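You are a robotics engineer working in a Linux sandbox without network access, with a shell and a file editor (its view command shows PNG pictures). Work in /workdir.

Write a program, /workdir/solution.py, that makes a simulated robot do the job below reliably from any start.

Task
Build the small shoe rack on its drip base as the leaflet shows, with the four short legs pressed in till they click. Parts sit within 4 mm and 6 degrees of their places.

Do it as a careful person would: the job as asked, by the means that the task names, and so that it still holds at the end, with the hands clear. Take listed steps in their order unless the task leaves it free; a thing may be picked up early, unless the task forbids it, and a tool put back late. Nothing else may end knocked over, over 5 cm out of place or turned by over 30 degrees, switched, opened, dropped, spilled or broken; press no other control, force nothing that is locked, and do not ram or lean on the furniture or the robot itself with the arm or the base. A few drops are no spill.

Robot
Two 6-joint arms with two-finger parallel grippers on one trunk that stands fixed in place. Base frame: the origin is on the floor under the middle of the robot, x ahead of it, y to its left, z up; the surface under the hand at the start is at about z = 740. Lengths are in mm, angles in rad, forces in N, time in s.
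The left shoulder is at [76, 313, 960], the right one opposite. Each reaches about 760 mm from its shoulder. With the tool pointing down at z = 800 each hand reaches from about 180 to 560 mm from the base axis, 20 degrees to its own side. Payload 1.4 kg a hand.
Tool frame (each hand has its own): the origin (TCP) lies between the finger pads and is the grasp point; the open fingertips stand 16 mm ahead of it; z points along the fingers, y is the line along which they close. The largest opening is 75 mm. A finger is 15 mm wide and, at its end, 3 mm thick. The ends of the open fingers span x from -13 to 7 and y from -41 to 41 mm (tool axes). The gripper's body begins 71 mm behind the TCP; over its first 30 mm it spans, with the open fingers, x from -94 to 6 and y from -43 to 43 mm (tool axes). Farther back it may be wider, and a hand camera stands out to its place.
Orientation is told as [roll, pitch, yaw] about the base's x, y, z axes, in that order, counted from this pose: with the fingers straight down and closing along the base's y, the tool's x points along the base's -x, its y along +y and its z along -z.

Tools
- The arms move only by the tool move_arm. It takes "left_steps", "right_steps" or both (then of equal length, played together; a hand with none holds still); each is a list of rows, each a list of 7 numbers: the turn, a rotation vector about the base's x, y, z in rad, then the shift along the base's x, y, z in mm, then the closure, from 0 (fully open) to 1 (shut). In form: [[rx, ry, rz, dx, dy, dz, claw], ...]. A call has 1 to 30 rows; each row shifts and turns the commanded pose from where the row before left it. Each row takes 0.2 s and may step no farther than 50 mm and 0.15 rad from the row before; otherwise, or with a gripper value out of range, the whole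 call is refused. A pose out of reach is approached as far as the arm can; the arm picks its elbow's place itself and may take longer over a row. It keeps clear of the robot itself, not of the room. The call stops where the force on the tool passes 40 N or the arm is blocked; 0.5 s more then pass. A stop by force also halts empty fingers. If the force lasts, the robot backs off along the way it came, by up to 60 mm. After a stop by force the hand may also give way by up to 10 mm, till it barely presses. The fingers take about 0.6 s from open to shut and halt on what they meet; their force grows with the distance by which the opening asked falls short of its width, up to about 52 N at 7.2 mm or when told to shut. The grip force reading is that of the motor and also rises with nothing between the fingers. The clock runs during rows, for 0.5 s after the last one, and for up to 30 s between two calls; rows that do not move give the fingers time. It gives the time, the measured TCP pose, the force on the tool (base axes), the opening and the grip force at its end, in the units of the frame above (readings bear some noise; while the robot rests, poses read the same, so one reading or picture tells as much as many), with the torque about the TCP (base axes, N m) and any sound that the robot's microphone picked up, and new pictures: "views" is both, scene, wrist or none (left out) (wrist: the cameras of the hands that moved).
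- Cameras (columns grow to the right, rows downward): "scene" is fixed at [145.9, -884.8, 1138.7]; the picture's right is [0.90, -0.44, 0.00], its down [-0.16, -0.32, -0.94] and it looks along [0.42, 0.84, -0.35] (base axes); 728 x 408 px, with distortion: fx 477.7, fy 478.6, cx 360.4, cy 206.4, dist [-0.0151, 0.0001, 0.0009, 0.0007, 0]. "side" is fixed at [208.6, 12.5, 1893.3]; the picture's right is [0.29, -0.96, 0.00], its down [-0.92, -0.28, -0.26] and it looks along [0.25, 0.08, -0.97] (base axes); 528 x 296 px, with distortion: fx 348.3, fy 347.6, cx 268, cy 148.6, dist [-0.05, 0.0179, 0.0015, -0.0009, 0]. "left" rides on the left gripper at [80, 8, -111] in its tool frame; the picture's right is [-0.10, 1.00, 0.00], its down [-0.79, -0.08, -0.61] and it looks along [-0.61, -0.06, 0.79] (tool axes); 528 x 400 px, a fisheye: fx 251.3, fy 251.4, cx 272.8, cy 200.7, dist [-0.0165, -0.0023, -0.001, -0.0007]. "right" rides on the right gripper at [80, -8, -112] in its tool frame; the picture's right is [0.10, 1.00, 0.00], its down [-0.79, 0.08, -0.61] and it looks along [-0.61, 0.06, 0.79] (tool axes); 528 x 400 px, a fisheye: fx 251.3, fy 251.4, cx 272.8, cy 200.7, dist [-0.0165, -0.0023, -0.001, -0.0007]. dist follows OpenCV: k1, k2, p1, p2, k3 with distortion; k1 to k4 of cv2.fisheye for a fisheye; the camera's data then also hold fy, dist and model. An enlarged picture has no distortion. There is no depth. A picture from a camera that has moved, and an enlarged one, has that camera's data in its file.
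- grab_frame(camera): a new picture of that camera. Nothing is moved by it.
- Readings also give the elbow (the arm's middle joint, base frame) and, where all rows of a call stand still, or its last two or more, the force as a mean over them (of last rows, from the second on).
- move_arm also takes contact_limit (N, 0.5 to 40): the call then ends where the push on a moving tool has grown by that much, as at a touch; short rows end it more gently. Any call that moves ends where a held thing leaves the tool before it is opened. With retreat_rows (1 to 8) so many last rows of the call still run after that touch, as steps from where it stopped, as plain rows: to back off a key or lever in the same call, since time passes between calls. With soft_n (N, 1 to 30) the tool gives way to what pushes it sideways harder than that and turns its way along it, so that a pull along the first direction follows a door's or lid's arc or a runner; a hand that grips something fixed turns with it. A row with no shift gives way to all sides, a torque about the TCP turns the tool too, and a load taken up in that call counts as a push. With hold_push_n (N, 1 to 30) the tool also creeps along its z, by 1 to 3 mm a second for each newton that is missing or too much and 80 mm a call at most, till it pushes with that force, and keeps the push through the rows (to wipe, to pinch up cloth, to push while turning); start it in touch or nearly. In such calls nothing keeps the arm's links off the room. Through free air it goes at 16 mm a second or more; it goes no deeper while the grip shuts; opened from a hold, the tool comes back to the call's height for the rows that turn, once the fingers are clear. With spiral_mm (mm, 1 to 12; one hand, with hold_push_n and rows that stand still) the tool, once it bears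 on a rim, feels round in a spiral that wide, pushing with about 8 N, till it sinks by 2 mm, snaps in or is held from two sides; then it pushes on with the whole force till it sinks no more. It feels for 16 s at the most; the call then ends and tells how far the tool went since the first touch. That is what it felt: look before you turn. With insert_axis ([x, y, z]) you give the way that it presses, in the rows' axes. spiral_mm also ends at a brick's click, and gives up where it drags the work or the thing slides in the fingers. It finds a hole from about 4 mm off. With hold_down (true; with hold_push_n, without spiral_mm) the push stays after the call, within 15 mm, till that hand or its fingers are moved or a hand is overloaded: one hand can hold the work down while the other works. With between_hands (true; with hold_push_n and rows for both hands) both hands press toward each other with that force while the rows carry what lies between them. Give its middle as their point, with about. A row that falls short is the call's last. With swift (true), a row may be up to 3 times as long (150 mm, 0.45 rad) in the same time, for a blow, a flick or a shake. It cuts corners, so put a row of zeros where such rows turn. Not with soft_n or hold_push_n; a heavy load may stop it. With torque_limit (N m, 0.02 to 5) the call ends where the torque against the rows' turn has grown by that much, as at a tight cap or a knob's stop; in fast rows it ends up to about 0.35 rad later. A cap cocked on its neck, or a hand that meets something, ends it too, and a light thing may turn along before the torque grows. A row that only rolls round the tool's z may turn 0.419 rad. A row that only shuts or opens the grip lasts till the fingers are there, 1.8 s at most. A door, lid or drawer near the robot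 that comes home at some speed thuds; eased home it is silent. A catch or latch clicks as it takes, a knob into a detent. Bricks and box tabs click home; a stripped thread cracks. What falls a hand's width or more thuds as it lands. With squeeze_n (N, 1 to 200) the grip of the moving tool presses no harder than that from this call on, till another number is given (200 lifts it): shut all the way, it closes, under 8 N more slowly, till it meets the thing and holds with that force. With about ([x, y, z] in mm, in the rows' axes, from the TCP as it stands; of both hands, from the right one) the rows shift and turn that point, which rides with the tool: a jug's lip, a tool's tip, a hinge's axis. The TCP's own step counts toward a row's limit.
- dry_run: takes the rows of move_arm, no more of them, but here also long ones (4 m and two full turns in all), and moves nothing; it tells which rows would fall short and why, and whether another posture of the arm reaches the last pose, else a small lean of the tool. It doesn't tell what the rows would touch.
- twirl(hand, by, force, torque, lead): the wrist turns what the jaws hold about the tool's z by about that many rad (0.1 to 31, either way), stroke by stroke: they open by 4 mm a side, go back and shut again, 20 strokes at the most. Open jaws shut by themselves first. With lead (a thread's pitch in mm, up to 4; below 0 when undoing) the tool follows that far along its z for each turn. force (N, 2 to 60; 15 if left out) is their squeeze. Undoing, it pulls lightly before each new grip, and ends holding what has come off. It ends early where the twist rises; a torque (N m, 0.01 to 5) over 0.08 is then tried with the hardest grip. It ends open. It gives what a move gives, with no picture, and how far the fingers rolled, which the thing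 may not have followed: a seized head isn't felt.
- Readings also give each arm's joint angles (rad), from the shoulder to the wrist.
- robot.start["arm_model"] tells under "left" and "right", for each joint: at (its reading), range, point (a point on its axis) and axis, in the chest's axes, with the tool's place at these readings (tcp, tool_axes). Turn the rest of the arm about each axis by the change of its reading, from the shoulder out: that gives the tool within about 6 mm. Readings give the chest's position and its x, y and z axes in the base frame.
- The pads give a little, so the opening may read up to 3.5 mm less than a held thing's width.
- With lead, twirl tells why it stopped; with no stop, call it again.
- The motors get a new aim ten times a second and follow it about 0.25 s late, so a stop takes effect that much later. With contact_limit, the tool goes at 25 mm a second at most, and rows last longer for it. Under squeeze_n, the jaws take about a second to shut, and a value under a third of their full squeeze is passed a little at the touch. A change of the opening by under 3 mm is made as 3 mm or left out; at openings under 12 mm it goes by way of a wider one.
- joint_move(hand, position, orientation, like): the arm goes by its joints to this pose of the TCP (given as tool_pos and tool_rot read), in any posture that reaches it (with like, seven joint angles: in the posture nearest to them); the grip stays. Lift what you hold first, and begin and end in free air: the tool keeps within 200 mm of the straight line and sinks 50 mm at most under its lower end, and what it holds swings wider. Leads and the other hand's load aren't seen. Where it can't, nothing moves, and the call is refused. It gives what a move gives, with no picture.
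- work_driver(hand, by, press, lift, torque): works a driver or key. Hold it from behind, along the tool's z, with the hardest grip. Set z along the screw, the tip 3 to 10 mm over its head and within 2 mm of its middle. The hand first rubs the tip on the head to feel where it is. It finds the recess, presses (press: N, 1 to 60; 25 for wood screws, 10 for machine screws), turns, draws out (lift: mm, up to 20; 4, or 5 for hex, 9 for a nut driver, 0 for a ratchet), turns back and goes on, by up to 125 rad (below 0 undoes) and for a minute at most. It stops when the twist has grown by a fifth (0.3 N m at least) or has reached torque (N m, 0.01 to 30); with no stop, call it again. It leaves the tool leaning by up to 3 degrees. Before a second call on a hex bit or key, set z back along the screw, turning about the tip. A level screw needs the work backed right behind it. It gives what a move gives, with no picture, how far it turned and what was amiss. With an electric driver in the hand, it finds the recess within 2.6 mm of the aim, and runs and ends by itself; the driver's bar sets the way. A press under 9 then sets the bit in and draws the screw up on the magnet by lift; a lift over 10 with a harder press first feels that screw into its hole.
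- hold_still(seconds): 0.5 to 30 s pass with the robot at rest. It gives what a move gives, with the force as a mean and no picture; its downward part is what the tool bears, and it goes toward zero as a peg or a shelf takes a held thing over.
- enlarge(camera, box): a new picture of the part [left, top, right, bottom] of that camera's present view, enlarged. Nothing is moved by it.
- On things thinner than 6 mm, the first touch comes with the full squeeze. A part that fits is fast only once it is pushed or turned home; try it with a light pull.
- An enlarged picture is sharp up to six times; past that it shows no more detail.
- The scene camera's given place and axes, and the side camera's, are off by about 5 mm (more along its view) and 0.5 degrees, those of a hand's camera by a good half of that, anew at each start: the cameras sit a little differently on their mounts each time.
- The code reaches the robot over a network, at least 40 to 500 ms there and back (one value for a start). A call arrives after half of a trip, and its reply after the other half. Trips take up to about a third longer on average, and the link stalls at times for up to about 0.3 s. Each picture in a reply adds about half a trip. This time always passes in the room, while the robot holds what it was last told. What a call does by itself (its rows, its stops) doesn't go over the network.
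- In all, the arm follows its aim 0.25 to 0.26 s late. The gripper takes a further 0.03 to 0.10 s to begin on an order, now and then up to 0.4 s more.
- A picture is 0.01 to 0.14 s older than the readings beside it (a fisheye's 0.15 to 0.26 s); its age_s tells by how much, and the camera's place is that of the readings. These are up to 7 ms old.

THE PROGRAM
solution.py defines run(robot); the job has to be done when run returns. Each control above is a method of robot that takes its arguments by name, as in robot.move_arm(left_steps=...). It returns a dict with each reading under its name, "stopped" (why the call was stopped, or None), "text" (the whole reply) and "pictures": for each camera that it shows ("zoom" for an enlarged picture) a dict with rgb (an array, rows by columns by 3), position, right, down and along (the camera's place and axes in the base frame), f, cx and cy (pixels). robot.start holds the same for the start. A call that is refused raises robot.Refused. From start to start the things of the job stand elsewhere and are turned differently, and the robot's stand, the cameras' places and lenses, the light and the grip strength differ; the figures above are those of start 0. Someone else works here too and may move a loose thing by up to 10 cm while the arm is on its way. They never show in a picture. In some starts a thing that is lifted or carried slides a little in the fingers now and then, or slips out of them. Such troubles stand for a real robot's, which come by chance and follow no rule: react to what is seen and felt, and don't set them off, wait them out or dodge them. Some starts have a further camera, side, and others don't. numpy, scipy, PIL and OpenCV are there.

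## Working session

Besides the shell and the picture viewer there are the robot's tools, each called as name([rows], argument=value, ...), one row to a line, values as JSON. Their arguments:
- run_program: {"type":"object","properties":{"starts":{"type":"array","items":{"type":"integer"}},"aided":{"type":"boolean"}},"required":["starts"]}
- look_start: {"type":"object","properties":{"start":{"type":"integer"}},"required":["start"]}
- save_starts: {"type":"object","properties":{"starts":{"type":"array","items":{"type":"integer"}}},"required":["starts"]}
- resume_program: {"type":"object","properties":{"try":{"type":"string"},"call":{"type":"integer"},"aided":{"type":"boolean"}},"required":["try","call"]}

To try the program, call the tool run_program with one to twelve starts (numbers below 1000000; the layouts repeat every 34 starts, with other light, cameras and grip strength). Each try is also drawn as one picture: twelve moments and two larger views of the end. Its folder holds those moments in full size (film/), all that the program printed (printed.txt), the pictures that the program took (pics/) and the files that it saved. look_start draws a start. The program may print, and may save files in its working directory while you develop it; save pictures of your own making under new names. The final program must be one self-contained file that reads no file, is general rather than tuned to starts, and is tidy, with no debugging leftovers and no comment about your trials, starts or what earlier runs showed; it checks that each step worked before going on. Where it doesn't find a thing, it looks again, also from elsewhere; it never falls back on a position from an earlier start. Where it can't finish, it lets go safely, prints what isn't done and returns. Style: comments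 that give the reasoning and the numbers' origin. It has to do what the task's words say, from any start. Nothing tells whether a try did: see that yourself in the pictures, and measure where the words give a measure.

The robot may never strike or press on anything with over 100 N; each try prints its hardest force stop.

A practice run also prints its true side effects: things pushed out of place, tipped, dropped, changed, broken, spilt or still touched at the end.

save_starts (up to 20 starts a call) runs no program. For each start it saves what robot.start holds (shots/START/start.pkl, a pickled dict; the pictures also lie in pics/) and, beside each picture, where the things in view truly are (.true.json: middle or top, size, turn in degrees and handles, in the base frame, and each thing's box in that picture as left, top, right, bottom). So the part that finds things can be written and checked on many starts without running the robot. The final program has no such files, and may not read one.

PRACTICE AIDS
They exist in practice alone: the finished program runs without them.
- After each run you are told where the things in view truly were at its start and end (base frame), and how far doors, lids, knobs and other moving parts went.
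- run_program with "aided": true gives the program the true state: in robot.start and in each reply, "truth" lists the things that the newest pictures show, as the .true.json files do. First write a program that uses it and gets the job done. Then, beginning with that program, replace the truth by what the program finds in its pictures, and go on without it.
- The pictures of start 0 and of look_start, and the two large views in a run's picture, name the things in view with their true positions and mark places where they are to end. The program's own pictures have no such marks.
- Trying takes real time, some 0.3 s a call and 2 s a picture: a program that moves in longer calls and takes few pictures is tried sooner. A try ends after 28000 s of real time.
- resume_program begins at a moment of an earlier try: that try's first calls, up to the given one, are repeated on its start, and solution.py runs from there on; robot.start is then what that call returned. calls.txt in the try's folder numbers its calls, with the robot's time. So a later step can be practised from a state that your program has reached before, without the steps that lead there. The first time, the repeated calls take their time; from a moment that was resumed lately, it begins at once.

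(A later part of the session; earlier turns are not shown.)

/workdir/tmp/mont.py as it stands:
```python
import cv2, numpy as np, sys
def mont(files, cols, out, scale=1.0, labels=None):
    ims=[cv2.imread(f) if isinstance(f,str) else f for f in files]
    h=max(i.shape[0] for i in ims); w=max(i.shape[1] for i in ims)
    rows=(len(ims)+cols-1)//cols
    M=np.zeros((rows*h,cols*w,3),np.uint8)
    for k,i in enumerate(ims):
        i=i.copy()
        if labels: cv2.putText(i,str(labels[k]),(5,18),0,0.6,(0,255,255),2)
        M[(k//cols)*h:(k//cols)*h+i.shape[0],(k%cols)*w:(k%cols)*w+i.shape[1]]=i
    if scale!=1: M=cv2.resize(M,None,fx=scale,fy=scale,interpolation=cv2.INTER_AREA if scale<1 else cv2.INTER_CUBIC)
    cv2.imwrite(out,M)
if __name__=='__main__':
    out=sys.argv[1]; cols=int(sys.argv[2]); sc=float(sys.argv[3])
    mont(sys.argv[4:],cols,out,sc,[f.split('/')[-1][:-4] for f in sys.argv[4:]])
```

View /workdir/tmp/a.png

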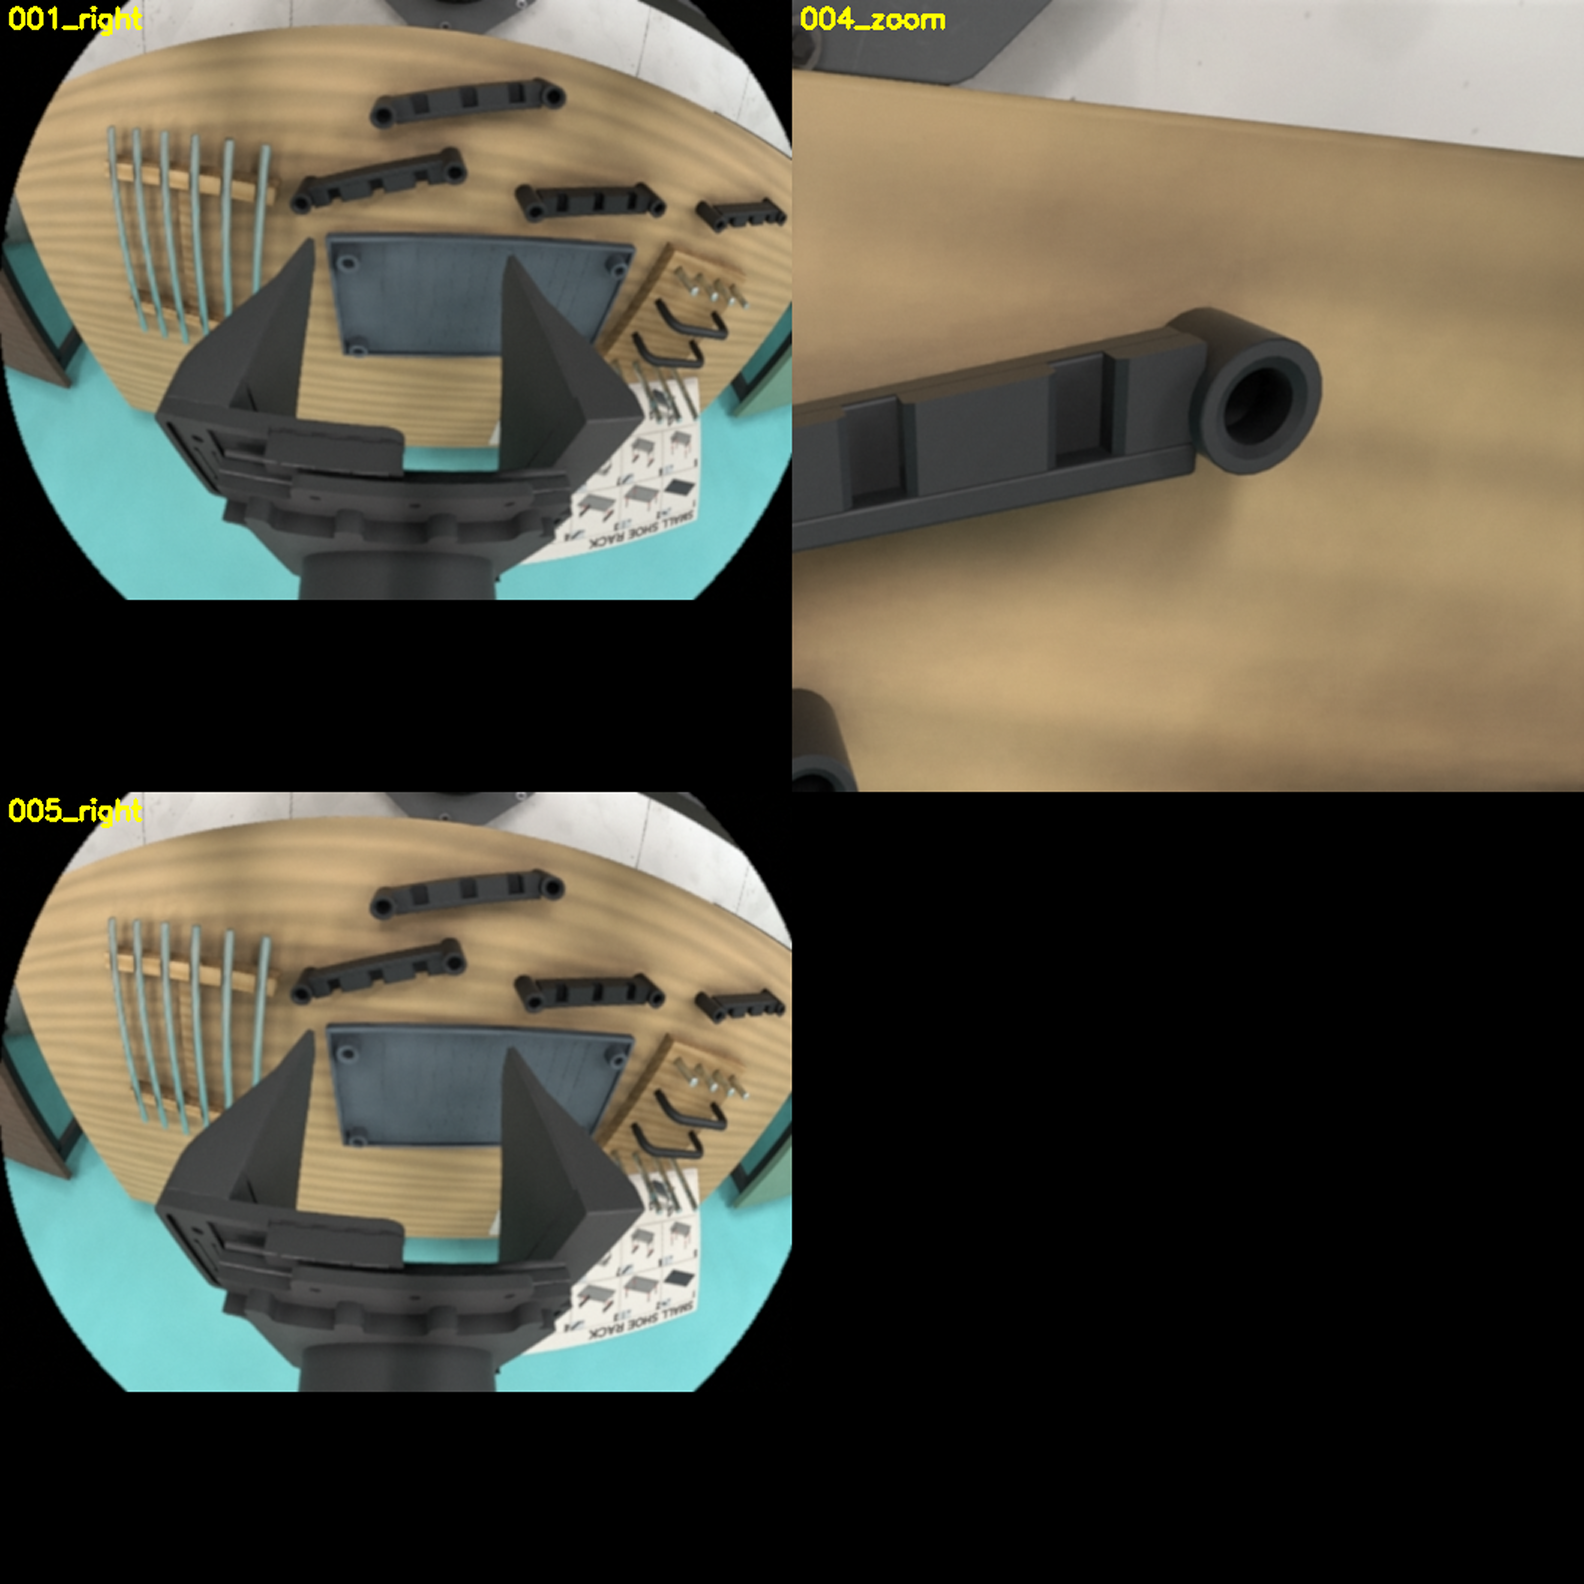

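```bash
cd /workdir; mkdir -p dev; cat > dev/kin.py <<'E'
import numpy as np, cv2, pickle, time
from scipy.spatial.transform import Rotation as Ro
np.set_printoptions(precision=2,suppress=True,linewidth=170)
def rv2R(v): return cv2.Rodrigues(np.asarray(v,float))[0]
def R2rv(R): return Ro.from_matrix(R).as_rotvec()
def Rz(a): c,s=np.cos(a),np.sin(a); return np.array([[c,-s,0],[s,c,0],[0,0,1.]])
def Ry(a): c,s=np.cos(a),np.sin(a); return np.array([[c,0,s],[0,1.,0],[-s,0,c]])
def Rx(a): c,s=np.cos(a),np.sin(a); return np.array([[1.,0,0],[0,c,-s],[0,s,c]])
def T_(R=None,p=None):
    T=np.eye(4)
    if R is not None: T[:3,:3]=R
    if p is not None: T[:3,3]=p
    return T
def inv(T): return T_(T[:3,:3].T,-T[:3,:3].T@T[:3,3])
DOWN=np.diag([-1.,1,-1])
def tool(p,yaw=0,tilt=0,roll=0):
    return T_(Rz(np.radians(yaw))@Ry(-np.radians(tilt))@Rx(np.radians(roll))@DOWN,p)
def read_pose(r,h):
    a=r[h+'_tool_rot']; return T_(Rz(a[2])@Ry(a[1])@Rx(a[0])@DOWN,r[h+'_tool_pos'])
SG={'left':1,'right':-1}
# own convention: q=[yaw about +z, shoulder, elbow, wrist pitch, wrist yaw about +x, roll about +z]
def q_read(r,h):
    a=r[h+'_joint angles']; s=SG[h]
    return np.array([-s*a[0],a[1],a[3],a[4],s*(a[5]-np.pi/2),s*a[6]])
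LO=np.array([-2.58,-1.536,0.035,-1.536,-1.536,-2.059]);HI=np.array([2.58,2.059,3.054,1.536,1.536,2.059])
def frames(q,h):
    T=T_(Rz(q[0]),[60,300*SG[h],960]);F=[T]
    T=T@T_(Ry(q[1]),[20,0,0]);F.append(T)
    T=T@T_(Ry(q[2]-np.pi/2),[0,0,264]);F.append(T)
    T=T@T_(Ry(q[3]-np.pi/2),[245,0,60]);F.append(T)
    T=T@T_(Rx(q[4]),[0,0,-74]);F.append(T)
    T=T@T_(Rz(q[5]));F.append(T)
    F.append(T@T_(DOWN,[-44,0,-166.3]))
    return F
def fk(q,h): return frames(q,h)[-1]
L1,L2=264.,np.hypot(245,60);A2=np.arctan2(60,245)
def ik(T,h):
    x,z=T[:3,0],T[:3,2]
    W=T[:3,3]-166.3*z-44*x-np.array([60,300*SG[h],960])
    a=np.arctan2(W[1],W[0]);Rl=Rz(-a);z=Rl@z;x=Rl@x;r=np.hypot(W[0],W[1])
    q5=np.arcsin(np.clip(z[1],-1,1))
    s=np.arctan2(-z[0],-z[2])   # pitch beyond straight down, + = back toward the robot
    M=(Ry(s)@Rx(q5)).T@(-x);q6=np.arctan2(M[1],M[0])
    u=r-20+74*np.sin(s);v=W[2]+74*np.cos(s);D=np.hypot(u,v)
    c=(D*D-L1*L1-L2*L2)/(2*L1*L2)
    if abs(c)>1: return None
    b=np.arccos(c)
    q2=np.arctan2(u,v)-np.arctan2(L2*np.sin(b),L1+L2*np.cos(b));q3=b+A2
    return np.array([a,q2,q3,s+np.pi-q2-q3,q5,q6])
def margin(T,h):
    q=ik(T,h)
    if q is None: return -1
    return min((q-LO).min(),(HI-q).min(),q[2]-A2-0.2)
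class Arm:
    def __init__(s,robot,h,log=None):
        s.robot=robot;s.h=h;s.r=robot.start;s.cmd=read_pose(s.r,h);s.claw=0
    def rows(s,Ts,claw=None):
        out=[];c=s.cmd
        if claw is not None:s.claw=claw
        for T in Ts:
            out.append([*R2rv(T[:3,:3]@c[:3,:3].T),*(T[:3,3]-c[:3,3]),s.claw]);c=T
        s.cmd=c
        return [[float(x) for x in r] for r in out]
    def send(s,rows,**kw):
        for i in range(0,len(rows),30):
            k=dict(kw)
            if i+30<len(rows): k.pop('views',None)
            s.r=s.robot.move_arm(**{s.h+'_steps':rows[i:i+30]},**k)
            if s.r['stopped']: print('STOP',s.r['stopped']);break
        return s.r
    def line(s,T,step=40,rstep=0.12,still=1,claw=None,**kw):
        d=T[:3,3]-s.cmd[:3,3];w=R2rv(T[:3,:3]@s.cmd[:3,:3].T)
        n=int(max(1,np.ceil(np.linalg.norm(d)/step),np.ceil(np.linalg.norm(w)/rstep)))
        Ts=[T_(rv2R(w*k/n)@s.cmd[:3,:3],s.cmd[:3,3]+d*k/n) for k in range(1,n+1)]+[T]*still
        return s.send(s.rows(Ts,claw),**kw)
    def pose(s): return read_pose(s.r,s.h)
    def q(s): return q_read(s.r,s.h)
    def err(s):
        P=s.pose();return np.r_[P[:3,3]-s.cmd[:3,3],np.degrees(R2rv(P[:3,:3]@s.cmd[:3,:3].T))]
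def project(p,X):
    X=np.atleast_2d(X)
    Rc=np.array([p['right'],p['down'],p['along']]);c=(X-p['position'])@Rc.T
    return pix(p,c)
def pix(p,c):
    m=p.get('model')
    if m=='fisheye':
        r=np.hypot(c[:,0],c[:,1]);th=np.arctan2(r,c[:,2]);k=p['dist'];t2=th*th
        td=th*(1+t2*(k[0]+t2*(k[1]+t2*(k[2]+t2*k[3]))));s=td/np.maximum(r,1e-9)
        x,y=c[:,0]*s,c[:,1]*s
    else:
        x,y=c[:,0]/c[:,2],c[:,1]/c[:,2]
        if m=='radial':
            k1,k2,p1,p2,k3=p['dist'];r2=x*x+y*y;g=1+r2*(k1+r2*(k2+r2*k3))
            x,y=x*g+2*p1*x*y+p2*(r2+2*x*x),y*g+p1*(r2+2*y*y)+2*p2*x*y
    return np.c_[p['f']*x+p['cx'],p.get('fy',p['f'])*y+p['cy']]
E
python3 - <<'E'
import sys;sys.path.insert(0,'dev')
from kin import *
for s in (0,5,21,30):
  d=pickle.load(open(f'shots/{s}/start.pkl','rb'))
  for h in SG:
    q=q_read(d,h);P=read_pose(d,h);F=fk(q,h)
    print(F[:3,3]-P[:3,3],np.degrees(R2rv(F[:3,:3]@P[:3,:3].T)),np.degrees(ik(P,h)-q))
    p=d['pictures'][h];C=T_(np.array([p['right'],p['down'],p['along']]).T,p['position']);X=inv(P)@C
    print('   ',X[:3,3],np.degrees(R2rv(X[:3,:3])),p['f'],p['cx'],p['cy'],p['dist']*100)
q=np.array([.3,.5,1.2,.4,.6,-1.]);print(ik(fk(q,'left'),'left'))
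E
cat > solution.py <<'E'
import sys;sys.path.insert(0,'/workdir/dev')
from kin import *
def run(robot):
    L=Arm(robot,'left');R=Arm(robot,'right');log=[]
    def shot(A,name,pts=(),size=100):
        r=robot.grab_frame(camera=A.h);p=r['pictures'][A.h];log.append((name,A.h,A.r,p))
        cv2.imwrite(name+'.png',p['rgb'][:,:,::-1])
        for k,X in enumerate(pts):
            u,v=project(p,X)[0]
            z=robot.enlarge(camera=A.h,box=[int(np.clip(u-size/2,0,528-size)),int(np.clip(v-size/2,0,400-size)),int(np.clip(u-size/2,0,528-size))+size,int(np.clip(v-size/2,0,400-size))+size])['pictures']['zoom']
            log.append((f'{name}_z{k}',A.h,A.r,z));cv2.imwrite(f'{name}_z{k}.png',z['rgb'][:,:,::-1])
    R.line(tool([400,-135,900],0,15));print('e',R.err())
    for ax in range(3):
        for sg in (1,-1):
            o=[]
            for k in range(8):
                T=R.cmd.copy();T[ax,3]+=sg*1.0;R.line(T,still=0);o.append(R.pose()[ax,3])
            print(ax,sg,np.array(o),R.err(),R.r['right_ft_force'])
    R.line(tool([450,-135,840],0,0));print('e',R.err());shot(R,'base1',[[465,-140,765]],140)
    R.line(tool([300,-130,900],0,15));R.line(tool([270,-130,850],0,35));print('e',R.err());shot(R,'bar1',[[371,-113,770],[355,-50,770]],200)
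    R.line(tool([300,-130,900],0,15));R.line(tool([440,-300,860],0,15));print('e',R.err());shot(R,'rod1',[[380,-300,760]],200)
    L.line(tool([350,400,960],0,10));L.line(tool([440,330,900],0,20));print('e',L.err());shot(L,'hold1',[[400,345,790]],200)
    L.line(tool([560,330,930],0,40));print('e',L.err());shot(L,'hold2',[[620,330,810],[500,330,800]],200)
    L.line(tool([400,400,930],0,40));L.line(tool([330,400,850],-20,40));print('e',L.err());shot(L,'hold3',[[400,345,780],[500,330,780]],160)
    pickle.dump(log,open('log.pkl','wb'))
E
```

```text
[-0.35 -0.06 -0.21] [-0.03  0.12  0.  ] [-0.   -0.04 -0.01 -0.06 -0.05 -0.  ]
    [  80.36    7.66 -111.69] [-28.48 -31.43  91.71] 251.3 272.8 200.7 [-1.65 -0.23 -0.1  -0.07]
[ 0.05  0.23 -0.15] [0.01 0.05 0.05] [-0.02 -0.08  0.07 -0.02 -0.03 -0.04]
    [  79.58   -7.99 -111.74] [-30.65 -27.87  81.02] 251.3 272.8 200.7 [-1.65 -0.23 -0.1  -0.07]
[-0.5  -0.24 -0.3 ] [-0.02  0.07 -0.  ] [ 0.05  0.02 -0.1   0.04  0.05 -0.05]
    [  80.61    8.06 -111.74] [-28.39 -31.35  91.72] 251.3 272.8 200.7 [-1.65 -0.23 -0.1  -0.07]
[-0.32  0.   -0.53] [-0.11  0.13  0.  ] [-0.05 -0.09 -0.02 -0.05  0.06  0.05]
    [  80.15   -8.35 -111.73] [-30.45 -27.67  81.13] 251.3 272.8 200.7 [-1.65 -0.23 -0.1  -0.07]
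[-0.34  0.19 -0.06] [-0.06 -0.04  0.  ] [-0.11  0.04 -0.05  0.01  0.08  0.11]
    [  80.07    7.59 -111.89] [-28.48 -31.32  91.66] 251.3 272.8 200.7 [-1.65 -0.23 -0.1  -0.07]
[0.07 0.13 0.11] [ 0.04 -0.01 -0.06] [-0.   -0.02  0.06 -0.06 -0.04  0.06]
    [  79.65   -6.95 -111.63] [-30.63 -27.58  81.05] 251.3 272.8 200.7 [-1.65 -0.23 -0.1  -0.07]
[-0.36 -0.05 -0.15] [-0.04 -0.02  0.12] [-0.09  0.04 -0.07  0.01  0.05 -0.03]
    [  79.51    7.63 -112.15] [-28.47 -31.5   91.83] 251.3 272.8 200.7 [-1.65 -0.23 -0.1  -0.07]
[-0.03  0.72 -0.25] [ 0.14 -0.02  0.11] [-0.06  0.03 -0.09  0.03 -0.14 -0.05]
    [  80.36   -6.93 -111.57] [-30.65 -27.84  81.18] 251.3 272.8 200.7 [-1.65 -0.23 -0.1  -0.07]
[ 0.3  0.5  1.2  0.4  0.6 -1. ]
```

run_program(starts=[0])

```text
start 0: the program ran to its end; ended at 64 s after 74 calls; force stops 0; side effects: none; picture: runs/005_start0/film.png
truly, at the start (base frame, mm): drip base middle [527.0, 20.0, 754.0], turned -86.0 degrees; long post middle [629.0, 392.0, 811.0], turned -96.0 degrees; long post middle [624.0, 346.0, 811.0], turned -96.0 degrees; long post middle [620.0, 299.0, 811.0], turned -96.0 degrees; long post middle [615.0, 253.0, 811.0], turned -96.0 degrees; side bar middle [331.0, 347.0, 762.0], turned 16.0 degrees; side bar middle [288.0, -42.0, 762.0], turned -165.0 degrees; shelf rod middle [493.0, -248.0, 763.0], turned -12.0 degrees; shelf rod middle [485.0, -285.0, 763.0], turned -12.0 degrees; shelf rod middle [477.0, -322.0, 763.0], turned -12.0 degrees; side bar middle [366.0, 104.0, 762.0], turned -168.0 degrees; side bar middle [371.0, -113.0, 762.0], turned 16.0 degrees; shelf rod middle [470.0, -359.0, 763.0], turned -12.0 degrees; shelf rod middle [462.0, -397.0, 763.0], turned -12.0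 degrees; shelf rod middle [454.0, -434.0, 763.0], turned -12.0 degrees; hoop handle middle [498.0, 335.0, 784.0], turned -6.0 degrees
truly, at the end (base frame, mm): drip base middle [527.0, 20.0, 754.0], turned -86.0 degrees; long post middle [629.0, 392.0, 811.0], turned -96.0 degrees; long post middle [624.0, 346.0, 811.0], turned -96.0 degrees; long post middle [620.0, 299.0, 811.0], turned -96.0 degrees; long post middle [615.0, 253.0, 811.0], turned -96.0 degrees; side bar middle [331.0, 347.0, 762.0], turned 16.0 degrees; side bar middle [288.0, -42.0, 762.0], turned -165.0 degrees; shelf rod middle [493.0, -248.0, 763.0], turned -12.0 degrees; shelf rod middle [485.0, -285.0, 763.0], turned -12.0 degrees; shelf rod middle [477.0, -322.0, 763.0], turned -12.0 degrees; side bar middle [366.0, 104.0, 762.0], turned -168.0 degrees; side bar middle [371.0, -113.0, 762.0], turned 16.0 degrees; shelf rod middle [470.0, -359.0, 763.0], turned -12.0 degrees; shelf rod middle [462.0, -397.0, 763.0], turned -12.0 degrees; shelf rod middle [454.0, -434.0, 763.0], turned -12.0 degrees; hoop handle middle [498.0, 335.0, 784.0], turned -6.0 degrees
e [-0.9   2.2  -0.2   0.28  0.39 -0.04]
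0 1 [399.1 399.4 399.5 400.  401.  403.2 403.3 404.4] [-3.6   1.2   0.9   0.33  0.1  -0.03] [-2.7, -0.4, -0.5]
0 -1 [404.4 404.4 404.2 404.2 404.  403.  401.5 399.8] [-0.2   0.   -2.9  -0.11  0.79  0.09] [2.2, 1.0, 0.6]
1 1 [-134.5 -134.2 -134.1 -132.7 -131.3 -130.8 -130.3 -129.9] [-2.6  -2.9  -2.6  -0.    0.68  0.4 ] [0.3, -0.3, -1.2]
1 -1 [-129.1 -129.3 -130.1 -130.6 -130.8 -131.1 -131.9 -132.6] [-0.4   2.4  -2.5   0.    0.56  0.  ] [0.7, 1.3, -0.2]
2 1 [897.9 898.  898.1 897.9 899.  899.4 899.9 900.7] [-2.8   0.5  -7.3  -0.17  1.08  0.07] [-0.6, -0.3, -1.5]
2 -1 [900.7 900.9 900.9 901.  900.9 900.3 900.4 900.6] [-0.4   1.6   0.6   0.11  0.5   0.03] [0.8, 0.5, 0.8]
e [-1.   -0.3   3.7  -0.34 -0.4  -0.06]
e [ 0.7   0.9   0.7  -0.15  0.62  0.7 ]
e [-4.8  -1.4   2.5  -0.39  0.22 -0.39]
e [ 1.1   1.    4.5  -0.27 -0.4  -0.1 ]
e [-5.1   2.6  -0.7   0.22  0.81  0.3 ]
e [ 2.2   0.1   3.9   0.3  -0.34  0.51]
```

```bash
cd /workdir/runs/005_start0; python3 ../../tmp/mont.py ../../tmp/a.png 3 1.1 base1.png base1_z0.png bar1.png bar1_z0.png bar1_z1.png rod1_z0.png;  python3 ../../tmp/mont.py ../../tmp/b.png 3 1.1 hold*.png
```

```text
(no output)
```

View /workdir/tmp/a.png

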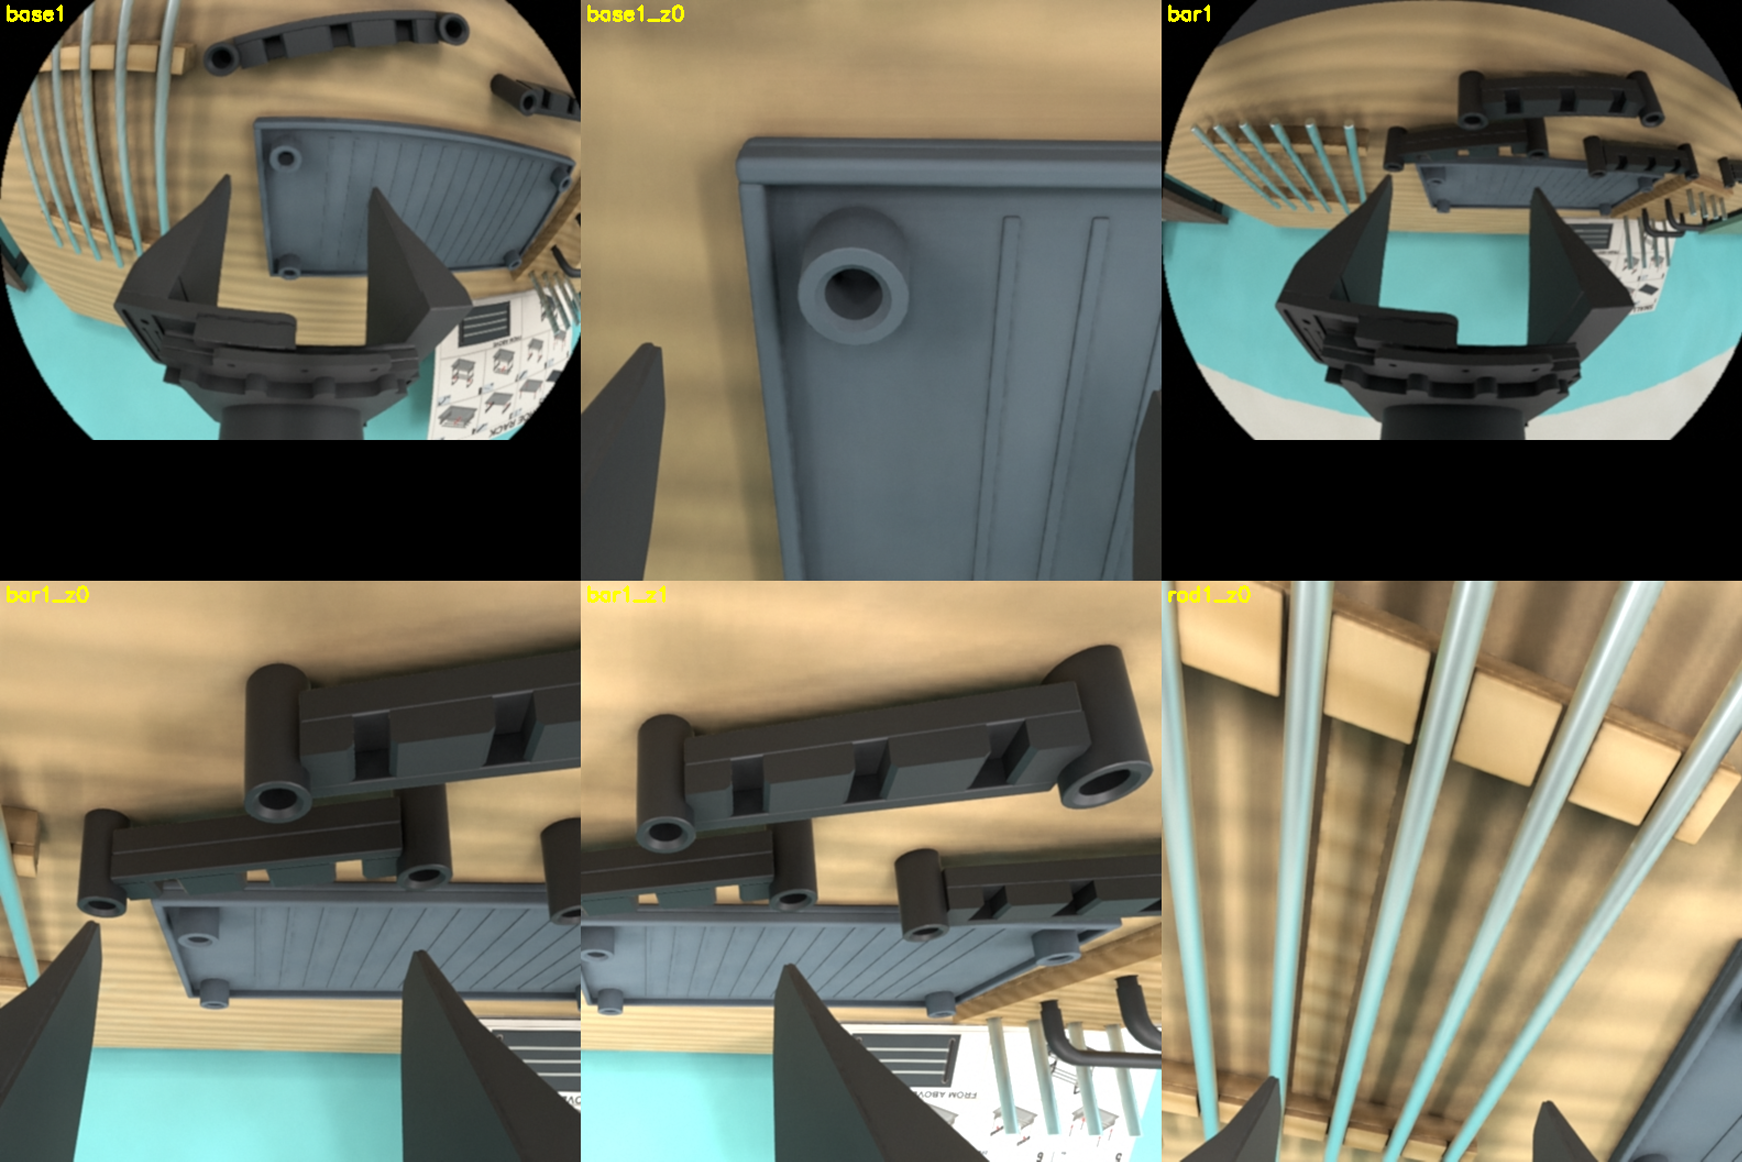

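View /workdir/tmp/b.png

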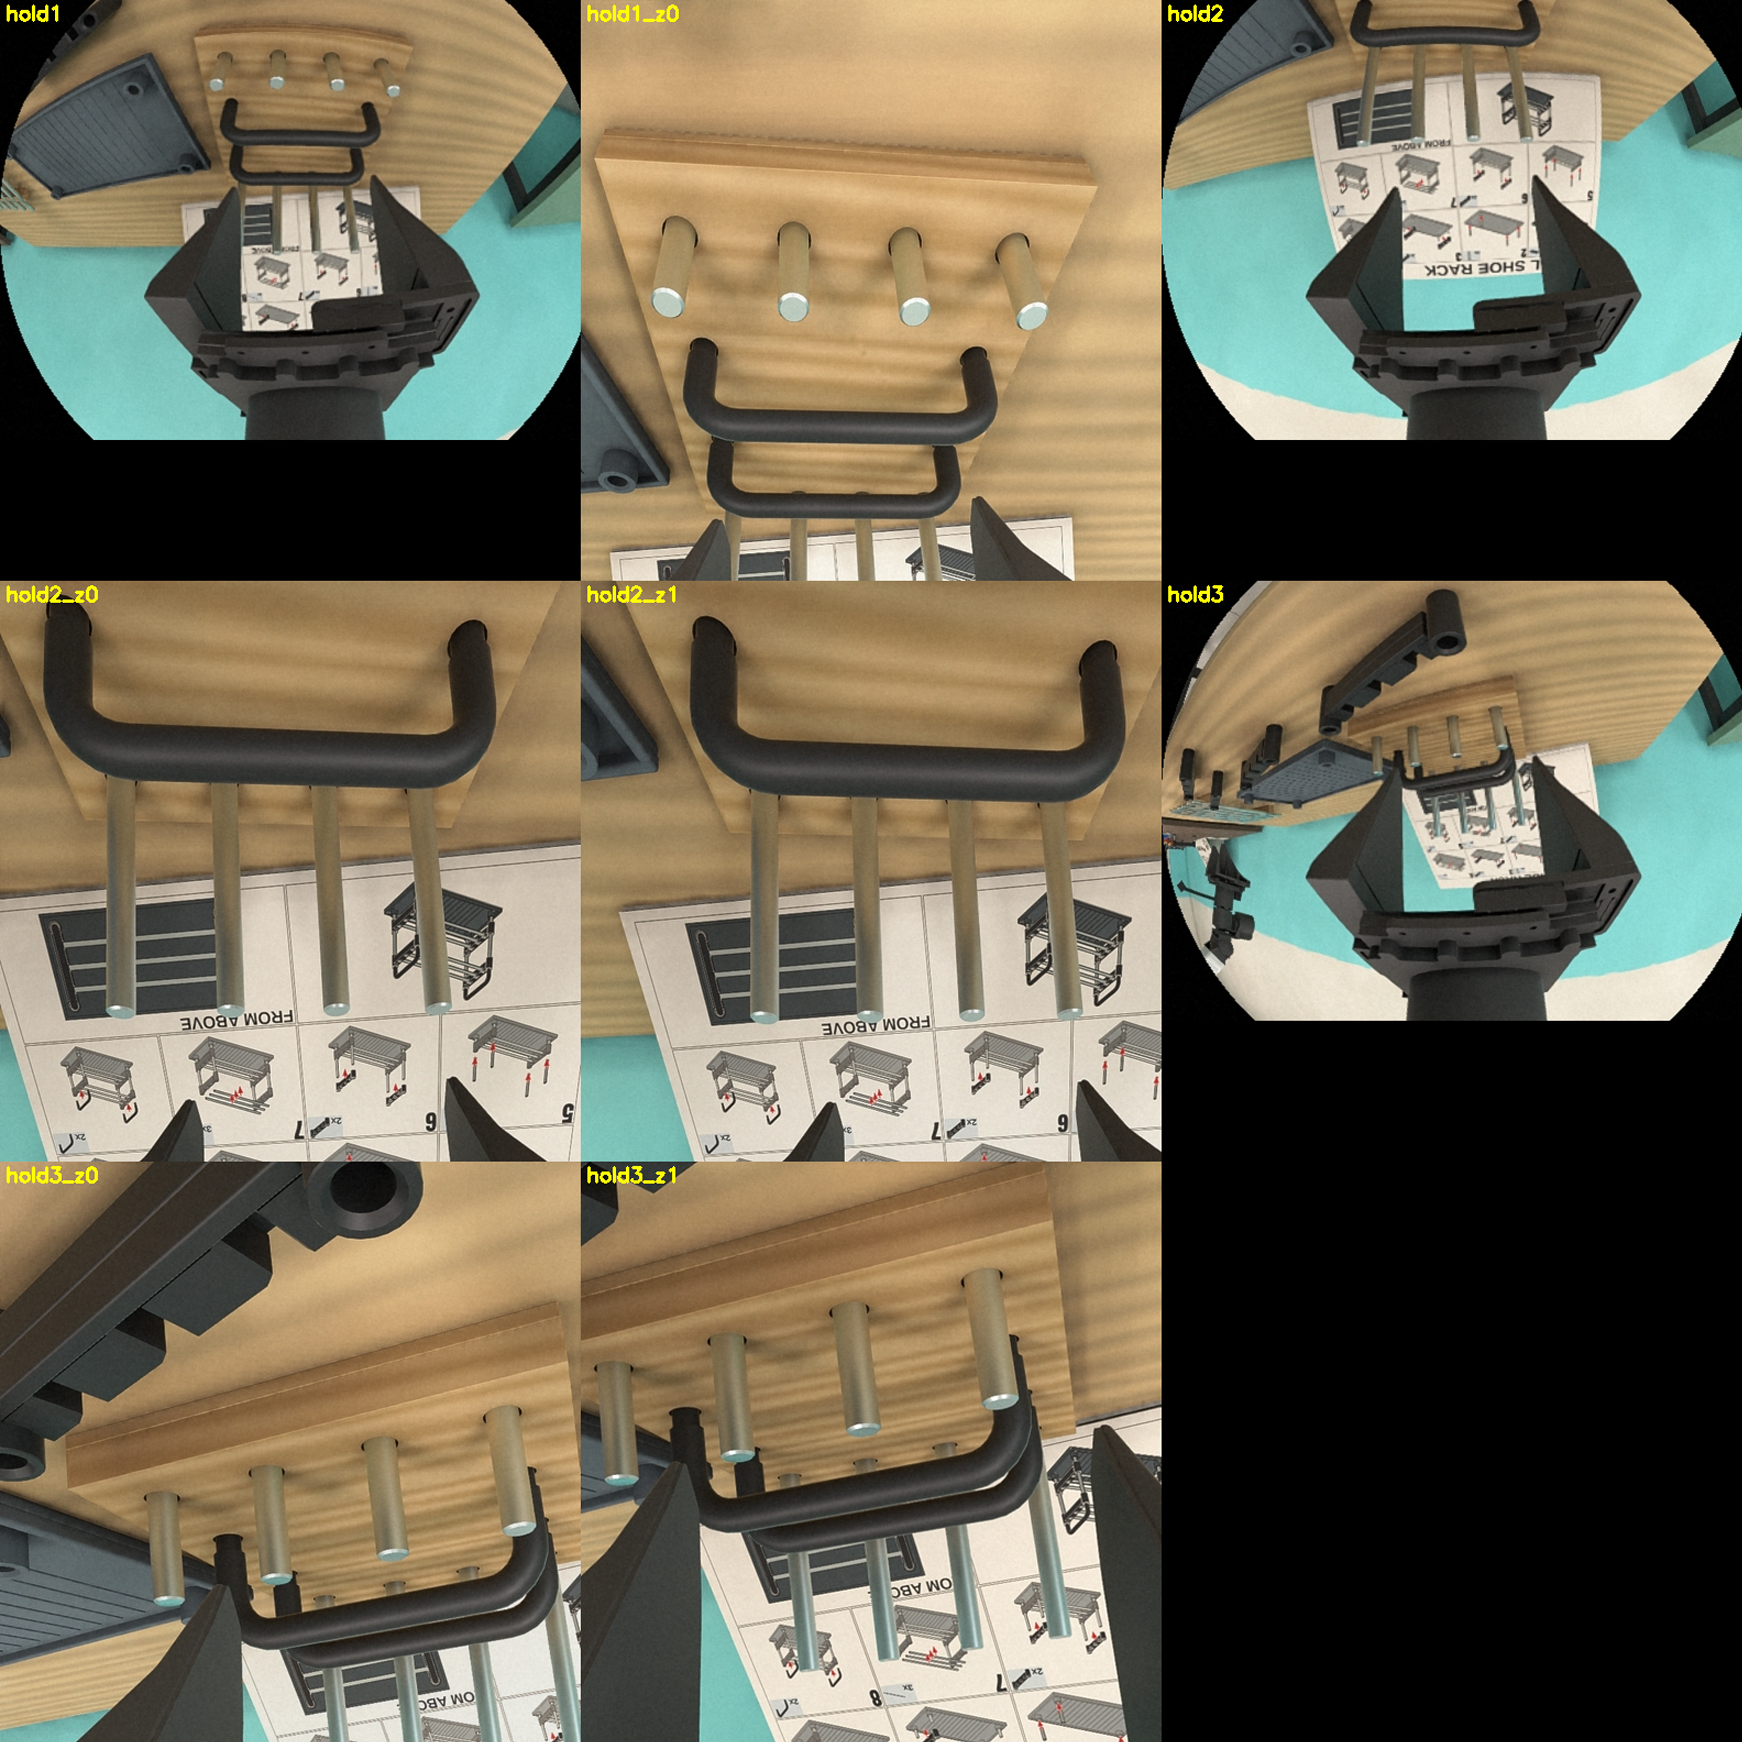

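```bash
cd /workdir; ls -l --time-style=full-iso runs/005_start0/{solution.py,log.pkl,film.png} | awk '{print $7,$9}'; ls shots/*/pics/000_side.png | wc -l
cat > solution.py <<'E'
import sys;sys.path.insert(0,'/workdir/dev')
from kin import *
def run(robot):
    L=Arm(robot,'left');R=Arm(robot,'right');log=[];fr=[]
    def shot(A,name,pts=(),size=100,full=True):
        p=robot.start['pictures'][A.h]
        r=robot.grab_frame(camera=A.h);p=r['pictures'][A.h];log.append((name,A.h,A.r,p,L.r,R.r))
        cv2.imwrite(name+'.png',p['rgb'][:,:,::-1])
        for k,X in enumerate(pts):
            u,v=project(p,X)[0]
            z=robot.enlarge(camera=A.h,box=[int(np.clip(u-size/2,0,528-size)),int(np.clip(v-size/2,0,400-size)),int(np.clip(u-size/2,0,528-size))+size,int(np.clip(v-size/2,0,400-size))+size])['pictures']['zoom']
            log.append((f'{name}_z{k}',A.h,A.r,z,L.r,R.r));cv2.imwrite(f'{name}_z{k}.png',z['rgb'][:,:,::-1])
    R.line(tool([400,-150,1000],90,20));R.line(tool([350,-170,1080],90,70),still=3)
    L.line(tool([350,300,1000],0,20));L.line(tool([370,150,980],0,20),still=3)
    shot(R,'g1',[[350,150,1060]],190)
    L.line(tool([350,170,980],-90,10),still=3)
    shot(R,'g2',[[350,150,1060]],190)
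    L.line(tool([350,200,980],70,10),still=3)
    shot(R,'g3',[[350,150,1060]],190)
    L.line(tool([370,150,980],0,20),still=3,claw=1)
    shot(L,'closed',[L.cmd[:3,3]],100)
    L.line(L.cmd,still=4,claw=0.5)
    shot(L,'half',[L.cmd[:3,3]],140)
    L.line(tool([350,300,1000],0,20),claw=0)
    R.line(tool([400,-150,1000],90,20))
    # friction data
    rng=np.random.default_rng(0)
    for T0 in (tool([400,-135,900],0,15),tool([600,-250,930],10,45)):
        R.line(T0);q0=ik(T0,'right');q=q0.copy()
        for k in range(40):
            q=q0+np.clip(q-q0+rng.normal(size=6)*[.006,.006,.006,.012,.012,.012]*rng.choice([.3,1,2]),-.04,.04)
            R.line(fk(q,'right'),still=0);fr.append((q.copy(),R.q(),ik(R.pose(),'right'),R.r['right_ft_force']))
    pickle.dump((log,fr),open('log.pkl','wb'))
E
```

```text
00:00:00.000000000 runs/005_start0/film.png
21:02:35.485984888 runs/005_start0/log.pkl
21:01:49.957046990 runs/005_start0/solution.py
34
```

run_program(starts=[0])

```text
start 0: the program ran to its end; ended at 110 s after 102 calls; force stops 0; side effects: none; picture: runs/006_start0/film.png
truly, at the start (base frame, mm): drip base middle [527.0, 20.0, 754.0], turned -86.0 degrees; long post middle [629.0, 392.0, 811.0], turned -96.0 degrees; long post middle [624.0, 346.0, 811.0], turned -96.0 degrees; long post middle [620.0, 299.0, 811.0], turned -96.0 degrees; long post middle [615.0, 253.0, 811.0], turned -96.0 degrees; side bar middle [331.0, 347.0, 762.0], turned 16.0 degrees; side bar middle [288.0, -42.0, 762.0], turned -165.0 degrees; shelf rod middle [493.0, -248.0, 763.0], turned -12.0 degrees; shelf rod middle [485.0, -285.0, 763.0], turned -12.0 degrees; shelf rod middle [477.0, -322.0, 763.0], turned -12.0 degrees; side bar middle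 [366.0, 104.0, 762.0], turned -168.0 degrees; side bar middle [371.0, -113.0, 762.0], turned 16.0 degrees; shelf rod middle [470.0, -359.0, 763.0], turned -12.0 degrees; shelf rod middle [462.0, -397.0, 763.0], turned -12.0 degrees; shelf rod middle [454.0, -434.0, 763.0], turned -12.0 degrees; hoop handle middle [498.0, 335.0, 784.0], turned -6.0 degrees
truly, at the end (base frame, mm): drip base middle [527.0, 20.0, 754.0], turned -86.0 degrees; long post middle [629.0, 392.0, 811.0], turned -96.0 degrees; long post middle [624.0, 346.0, 811.0], turned -96.0 degrees; long post middle [620.0, 299.0, 811.0], turned -96.0 degrees; long post middle [615.0, 253.0, 811.0], turned -96.0 degrees; side bar middle [331.0, 347.0, 762.0], turned 16.0 degrees; side bar middle [288.0, -42.0, 762.0], turned -165.0 degrees; shelf rod middle [493.0, -248.0, 763.0], turned -12.0 degrees; shelf rod middle [485.0, -285.0, 763.0], turned -12.0 degrees; shelf rod middle [477.0, -322.0, 763.0], turned -12.0 degrees; side bar middle [366.0, 104.0, 762.0], turned -168.0 degrees; side bar middle [371.0, -113.0, 762.0], turned 16.0 degrees; shelf rod middle [470.0, -359.0, 763.0], turned -12.0 degrees; shelf rod middle [462.0, -397.0, 763.0], turned -12.0 degrees; shelf rod middle [454.0, -434.0, 763.0], turned -12.0 degrees; hoop handle middle [498.0, 335.0, 784.0], turned -6.0 degrees
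```

```bash
cd /workdir/runs/006_start0; ls -l --time-style=full-iso solution.py log.pkl | awk '{print $7,$9}'; python3 ../../tmp/mont.py ../../tmp/a.png 3 1.0 g1_z0.png g2_z0.png g3_z0.png closed.png closed_z0.png half_z0.png
python3 - <<'E'
import sys;sys.path.insert(0,'/workdir/dev')
from kin import *
log,fr=pickle.load(open('log.pkl','rb'))
for part in (fr[:40],fr[40:]):
    qc=np.array([f[0] for f in part]);qr=np.array([f[1] for f in part]);qi=np.array([f[2] for f in part])
    print('noise',(qr-qi).std(0)*1e3,(qr-qi).mean(0)*1e3)
    for j in range(6):
        e=(qc-qi)[1:,j]*1e3;d=np.diff(qi[:,j])*1e3
        print(j,'up',np.sort(e[d>1.5]).round(0).astype(int),'dn',np.sort(e[d<-1.5]).round(0).astype(int),'still',e[abs(d)<1].min().round(),e[abs(d)<1].max().round())
for n,h,r,p,_,_ in log: print(n,_['right_grip_width'],r[h+'_grip_width'],r[h+'_gripper_force'],p['f'],p['cx'],p['cy'])
E
```

```text
21:07:47.577998052 log.pkl
21:06:46.907178135 solution.py
noise [0.61 0.9  0.93 1.06 0.62 1.06] [ 0.07  0.26 -0.14  0.35  0.06 -0.24]
0 up [-2 -1  1  2  2  2  3  3  3  3  4  4  5] dn [-7 -7 -7 -6 -6 -3 -2  0  2] still -8.0 3.0
1 up [-13   6   7  12  12  12] dn [-15 -14 -13 -13 -11 -10 -10  -8  -7  -2   6   6] still -21.0 17.0
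2 up [0 1 5 6 7 8] dn [-9 -6 -6 -5 -5 -5 -2 -1  1  1  2  3  4  7] still -10.0 4.0
3 up [-8 -6 -4 -4 -1  0  2  3  4  4  6  6  8 10] dn [-15 -14 -14 -13 -13 -11  -9  -9  -8  -7  -6  -5   0] still -11.0 2.0
4 up [-6 -2  0  1  6  6  6  8  9] dn [-11 -11  -9  -8  -8  -7  -7  -5  -4  -4  -3] still -7.0 5.0
5 up [-6 -1  2  3  3  4  4  4  4  4  7  7  8  8 10] dn [-9 -8 -6 -6 -6 -5 -5 -5 -4 -4 -1  2] still -5.0 4.0
noise [0.6  0.71 1.33 1.31 1.06 0.78] [ 0.06  0.06 -0.37  0.34 -0.14 -0.25]
0 up [-6 -1  2  3  3  4  4  5  5  6] dn [-8 -6 -5 -3 -1 -1  0] still -5.0 7.0
1 up [-11 -10   0  11  12  13  14] dn [-20 -18 -17 -13 -12  -7  -6  12] still -19.0 14.0
2 up [-6 -3 -1  1  1  3  5  6  9 13 16 17] dn [-14  -4  -4  -4  -4  -3  -2  -2   2   4   5   7  12] still -9.0 6.0
3 up [-8 -5 -5 -5 -5 -4 -3 -3 -2 -2  0  1  2  3 10] dn [-17 -15 -10  -9  -7  -5  -4  -4  -3  -1  -1   1] still -9.0 6.0
4 up [-8 -8 -5  0  0  0  1  1  3  4  6  7] dn [-10 -10  -7  -7  -5  -5  -5  -1  -1   1   3] still -10.0 5.0
5 up [-6 -2  1  1  6  8  8  9 10 10] dn [-8 -8 -6 -5 -4 -2] still -10.0 9.0
g1 74.9 74.9 0.1 251.3 272.8 200.7
g1_z0 74.9 74.9 0.1 557.3 275.8 450.9
g2 74.9 74.9 0.1 251.3 272.8 200.7
g2_z0 74.9 74.9 0.1 557.3 275.8 450.9
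g3 74.9 74.9 0.1 251.3 272.8 200.7
g3_z0 74.9 74.9 0.1 557.3 275.8 450.9
closed 74.9 0.0 37.2 251.3 272.8 200.7
closed_z0 74.9 0.0 37.2 1276.9 279.1 337.7
half 74.9 38.1 0.1 251.3 272.8 200.7
half_z0 74.9 38.1 0.1 885.0 267.1 314.1
```

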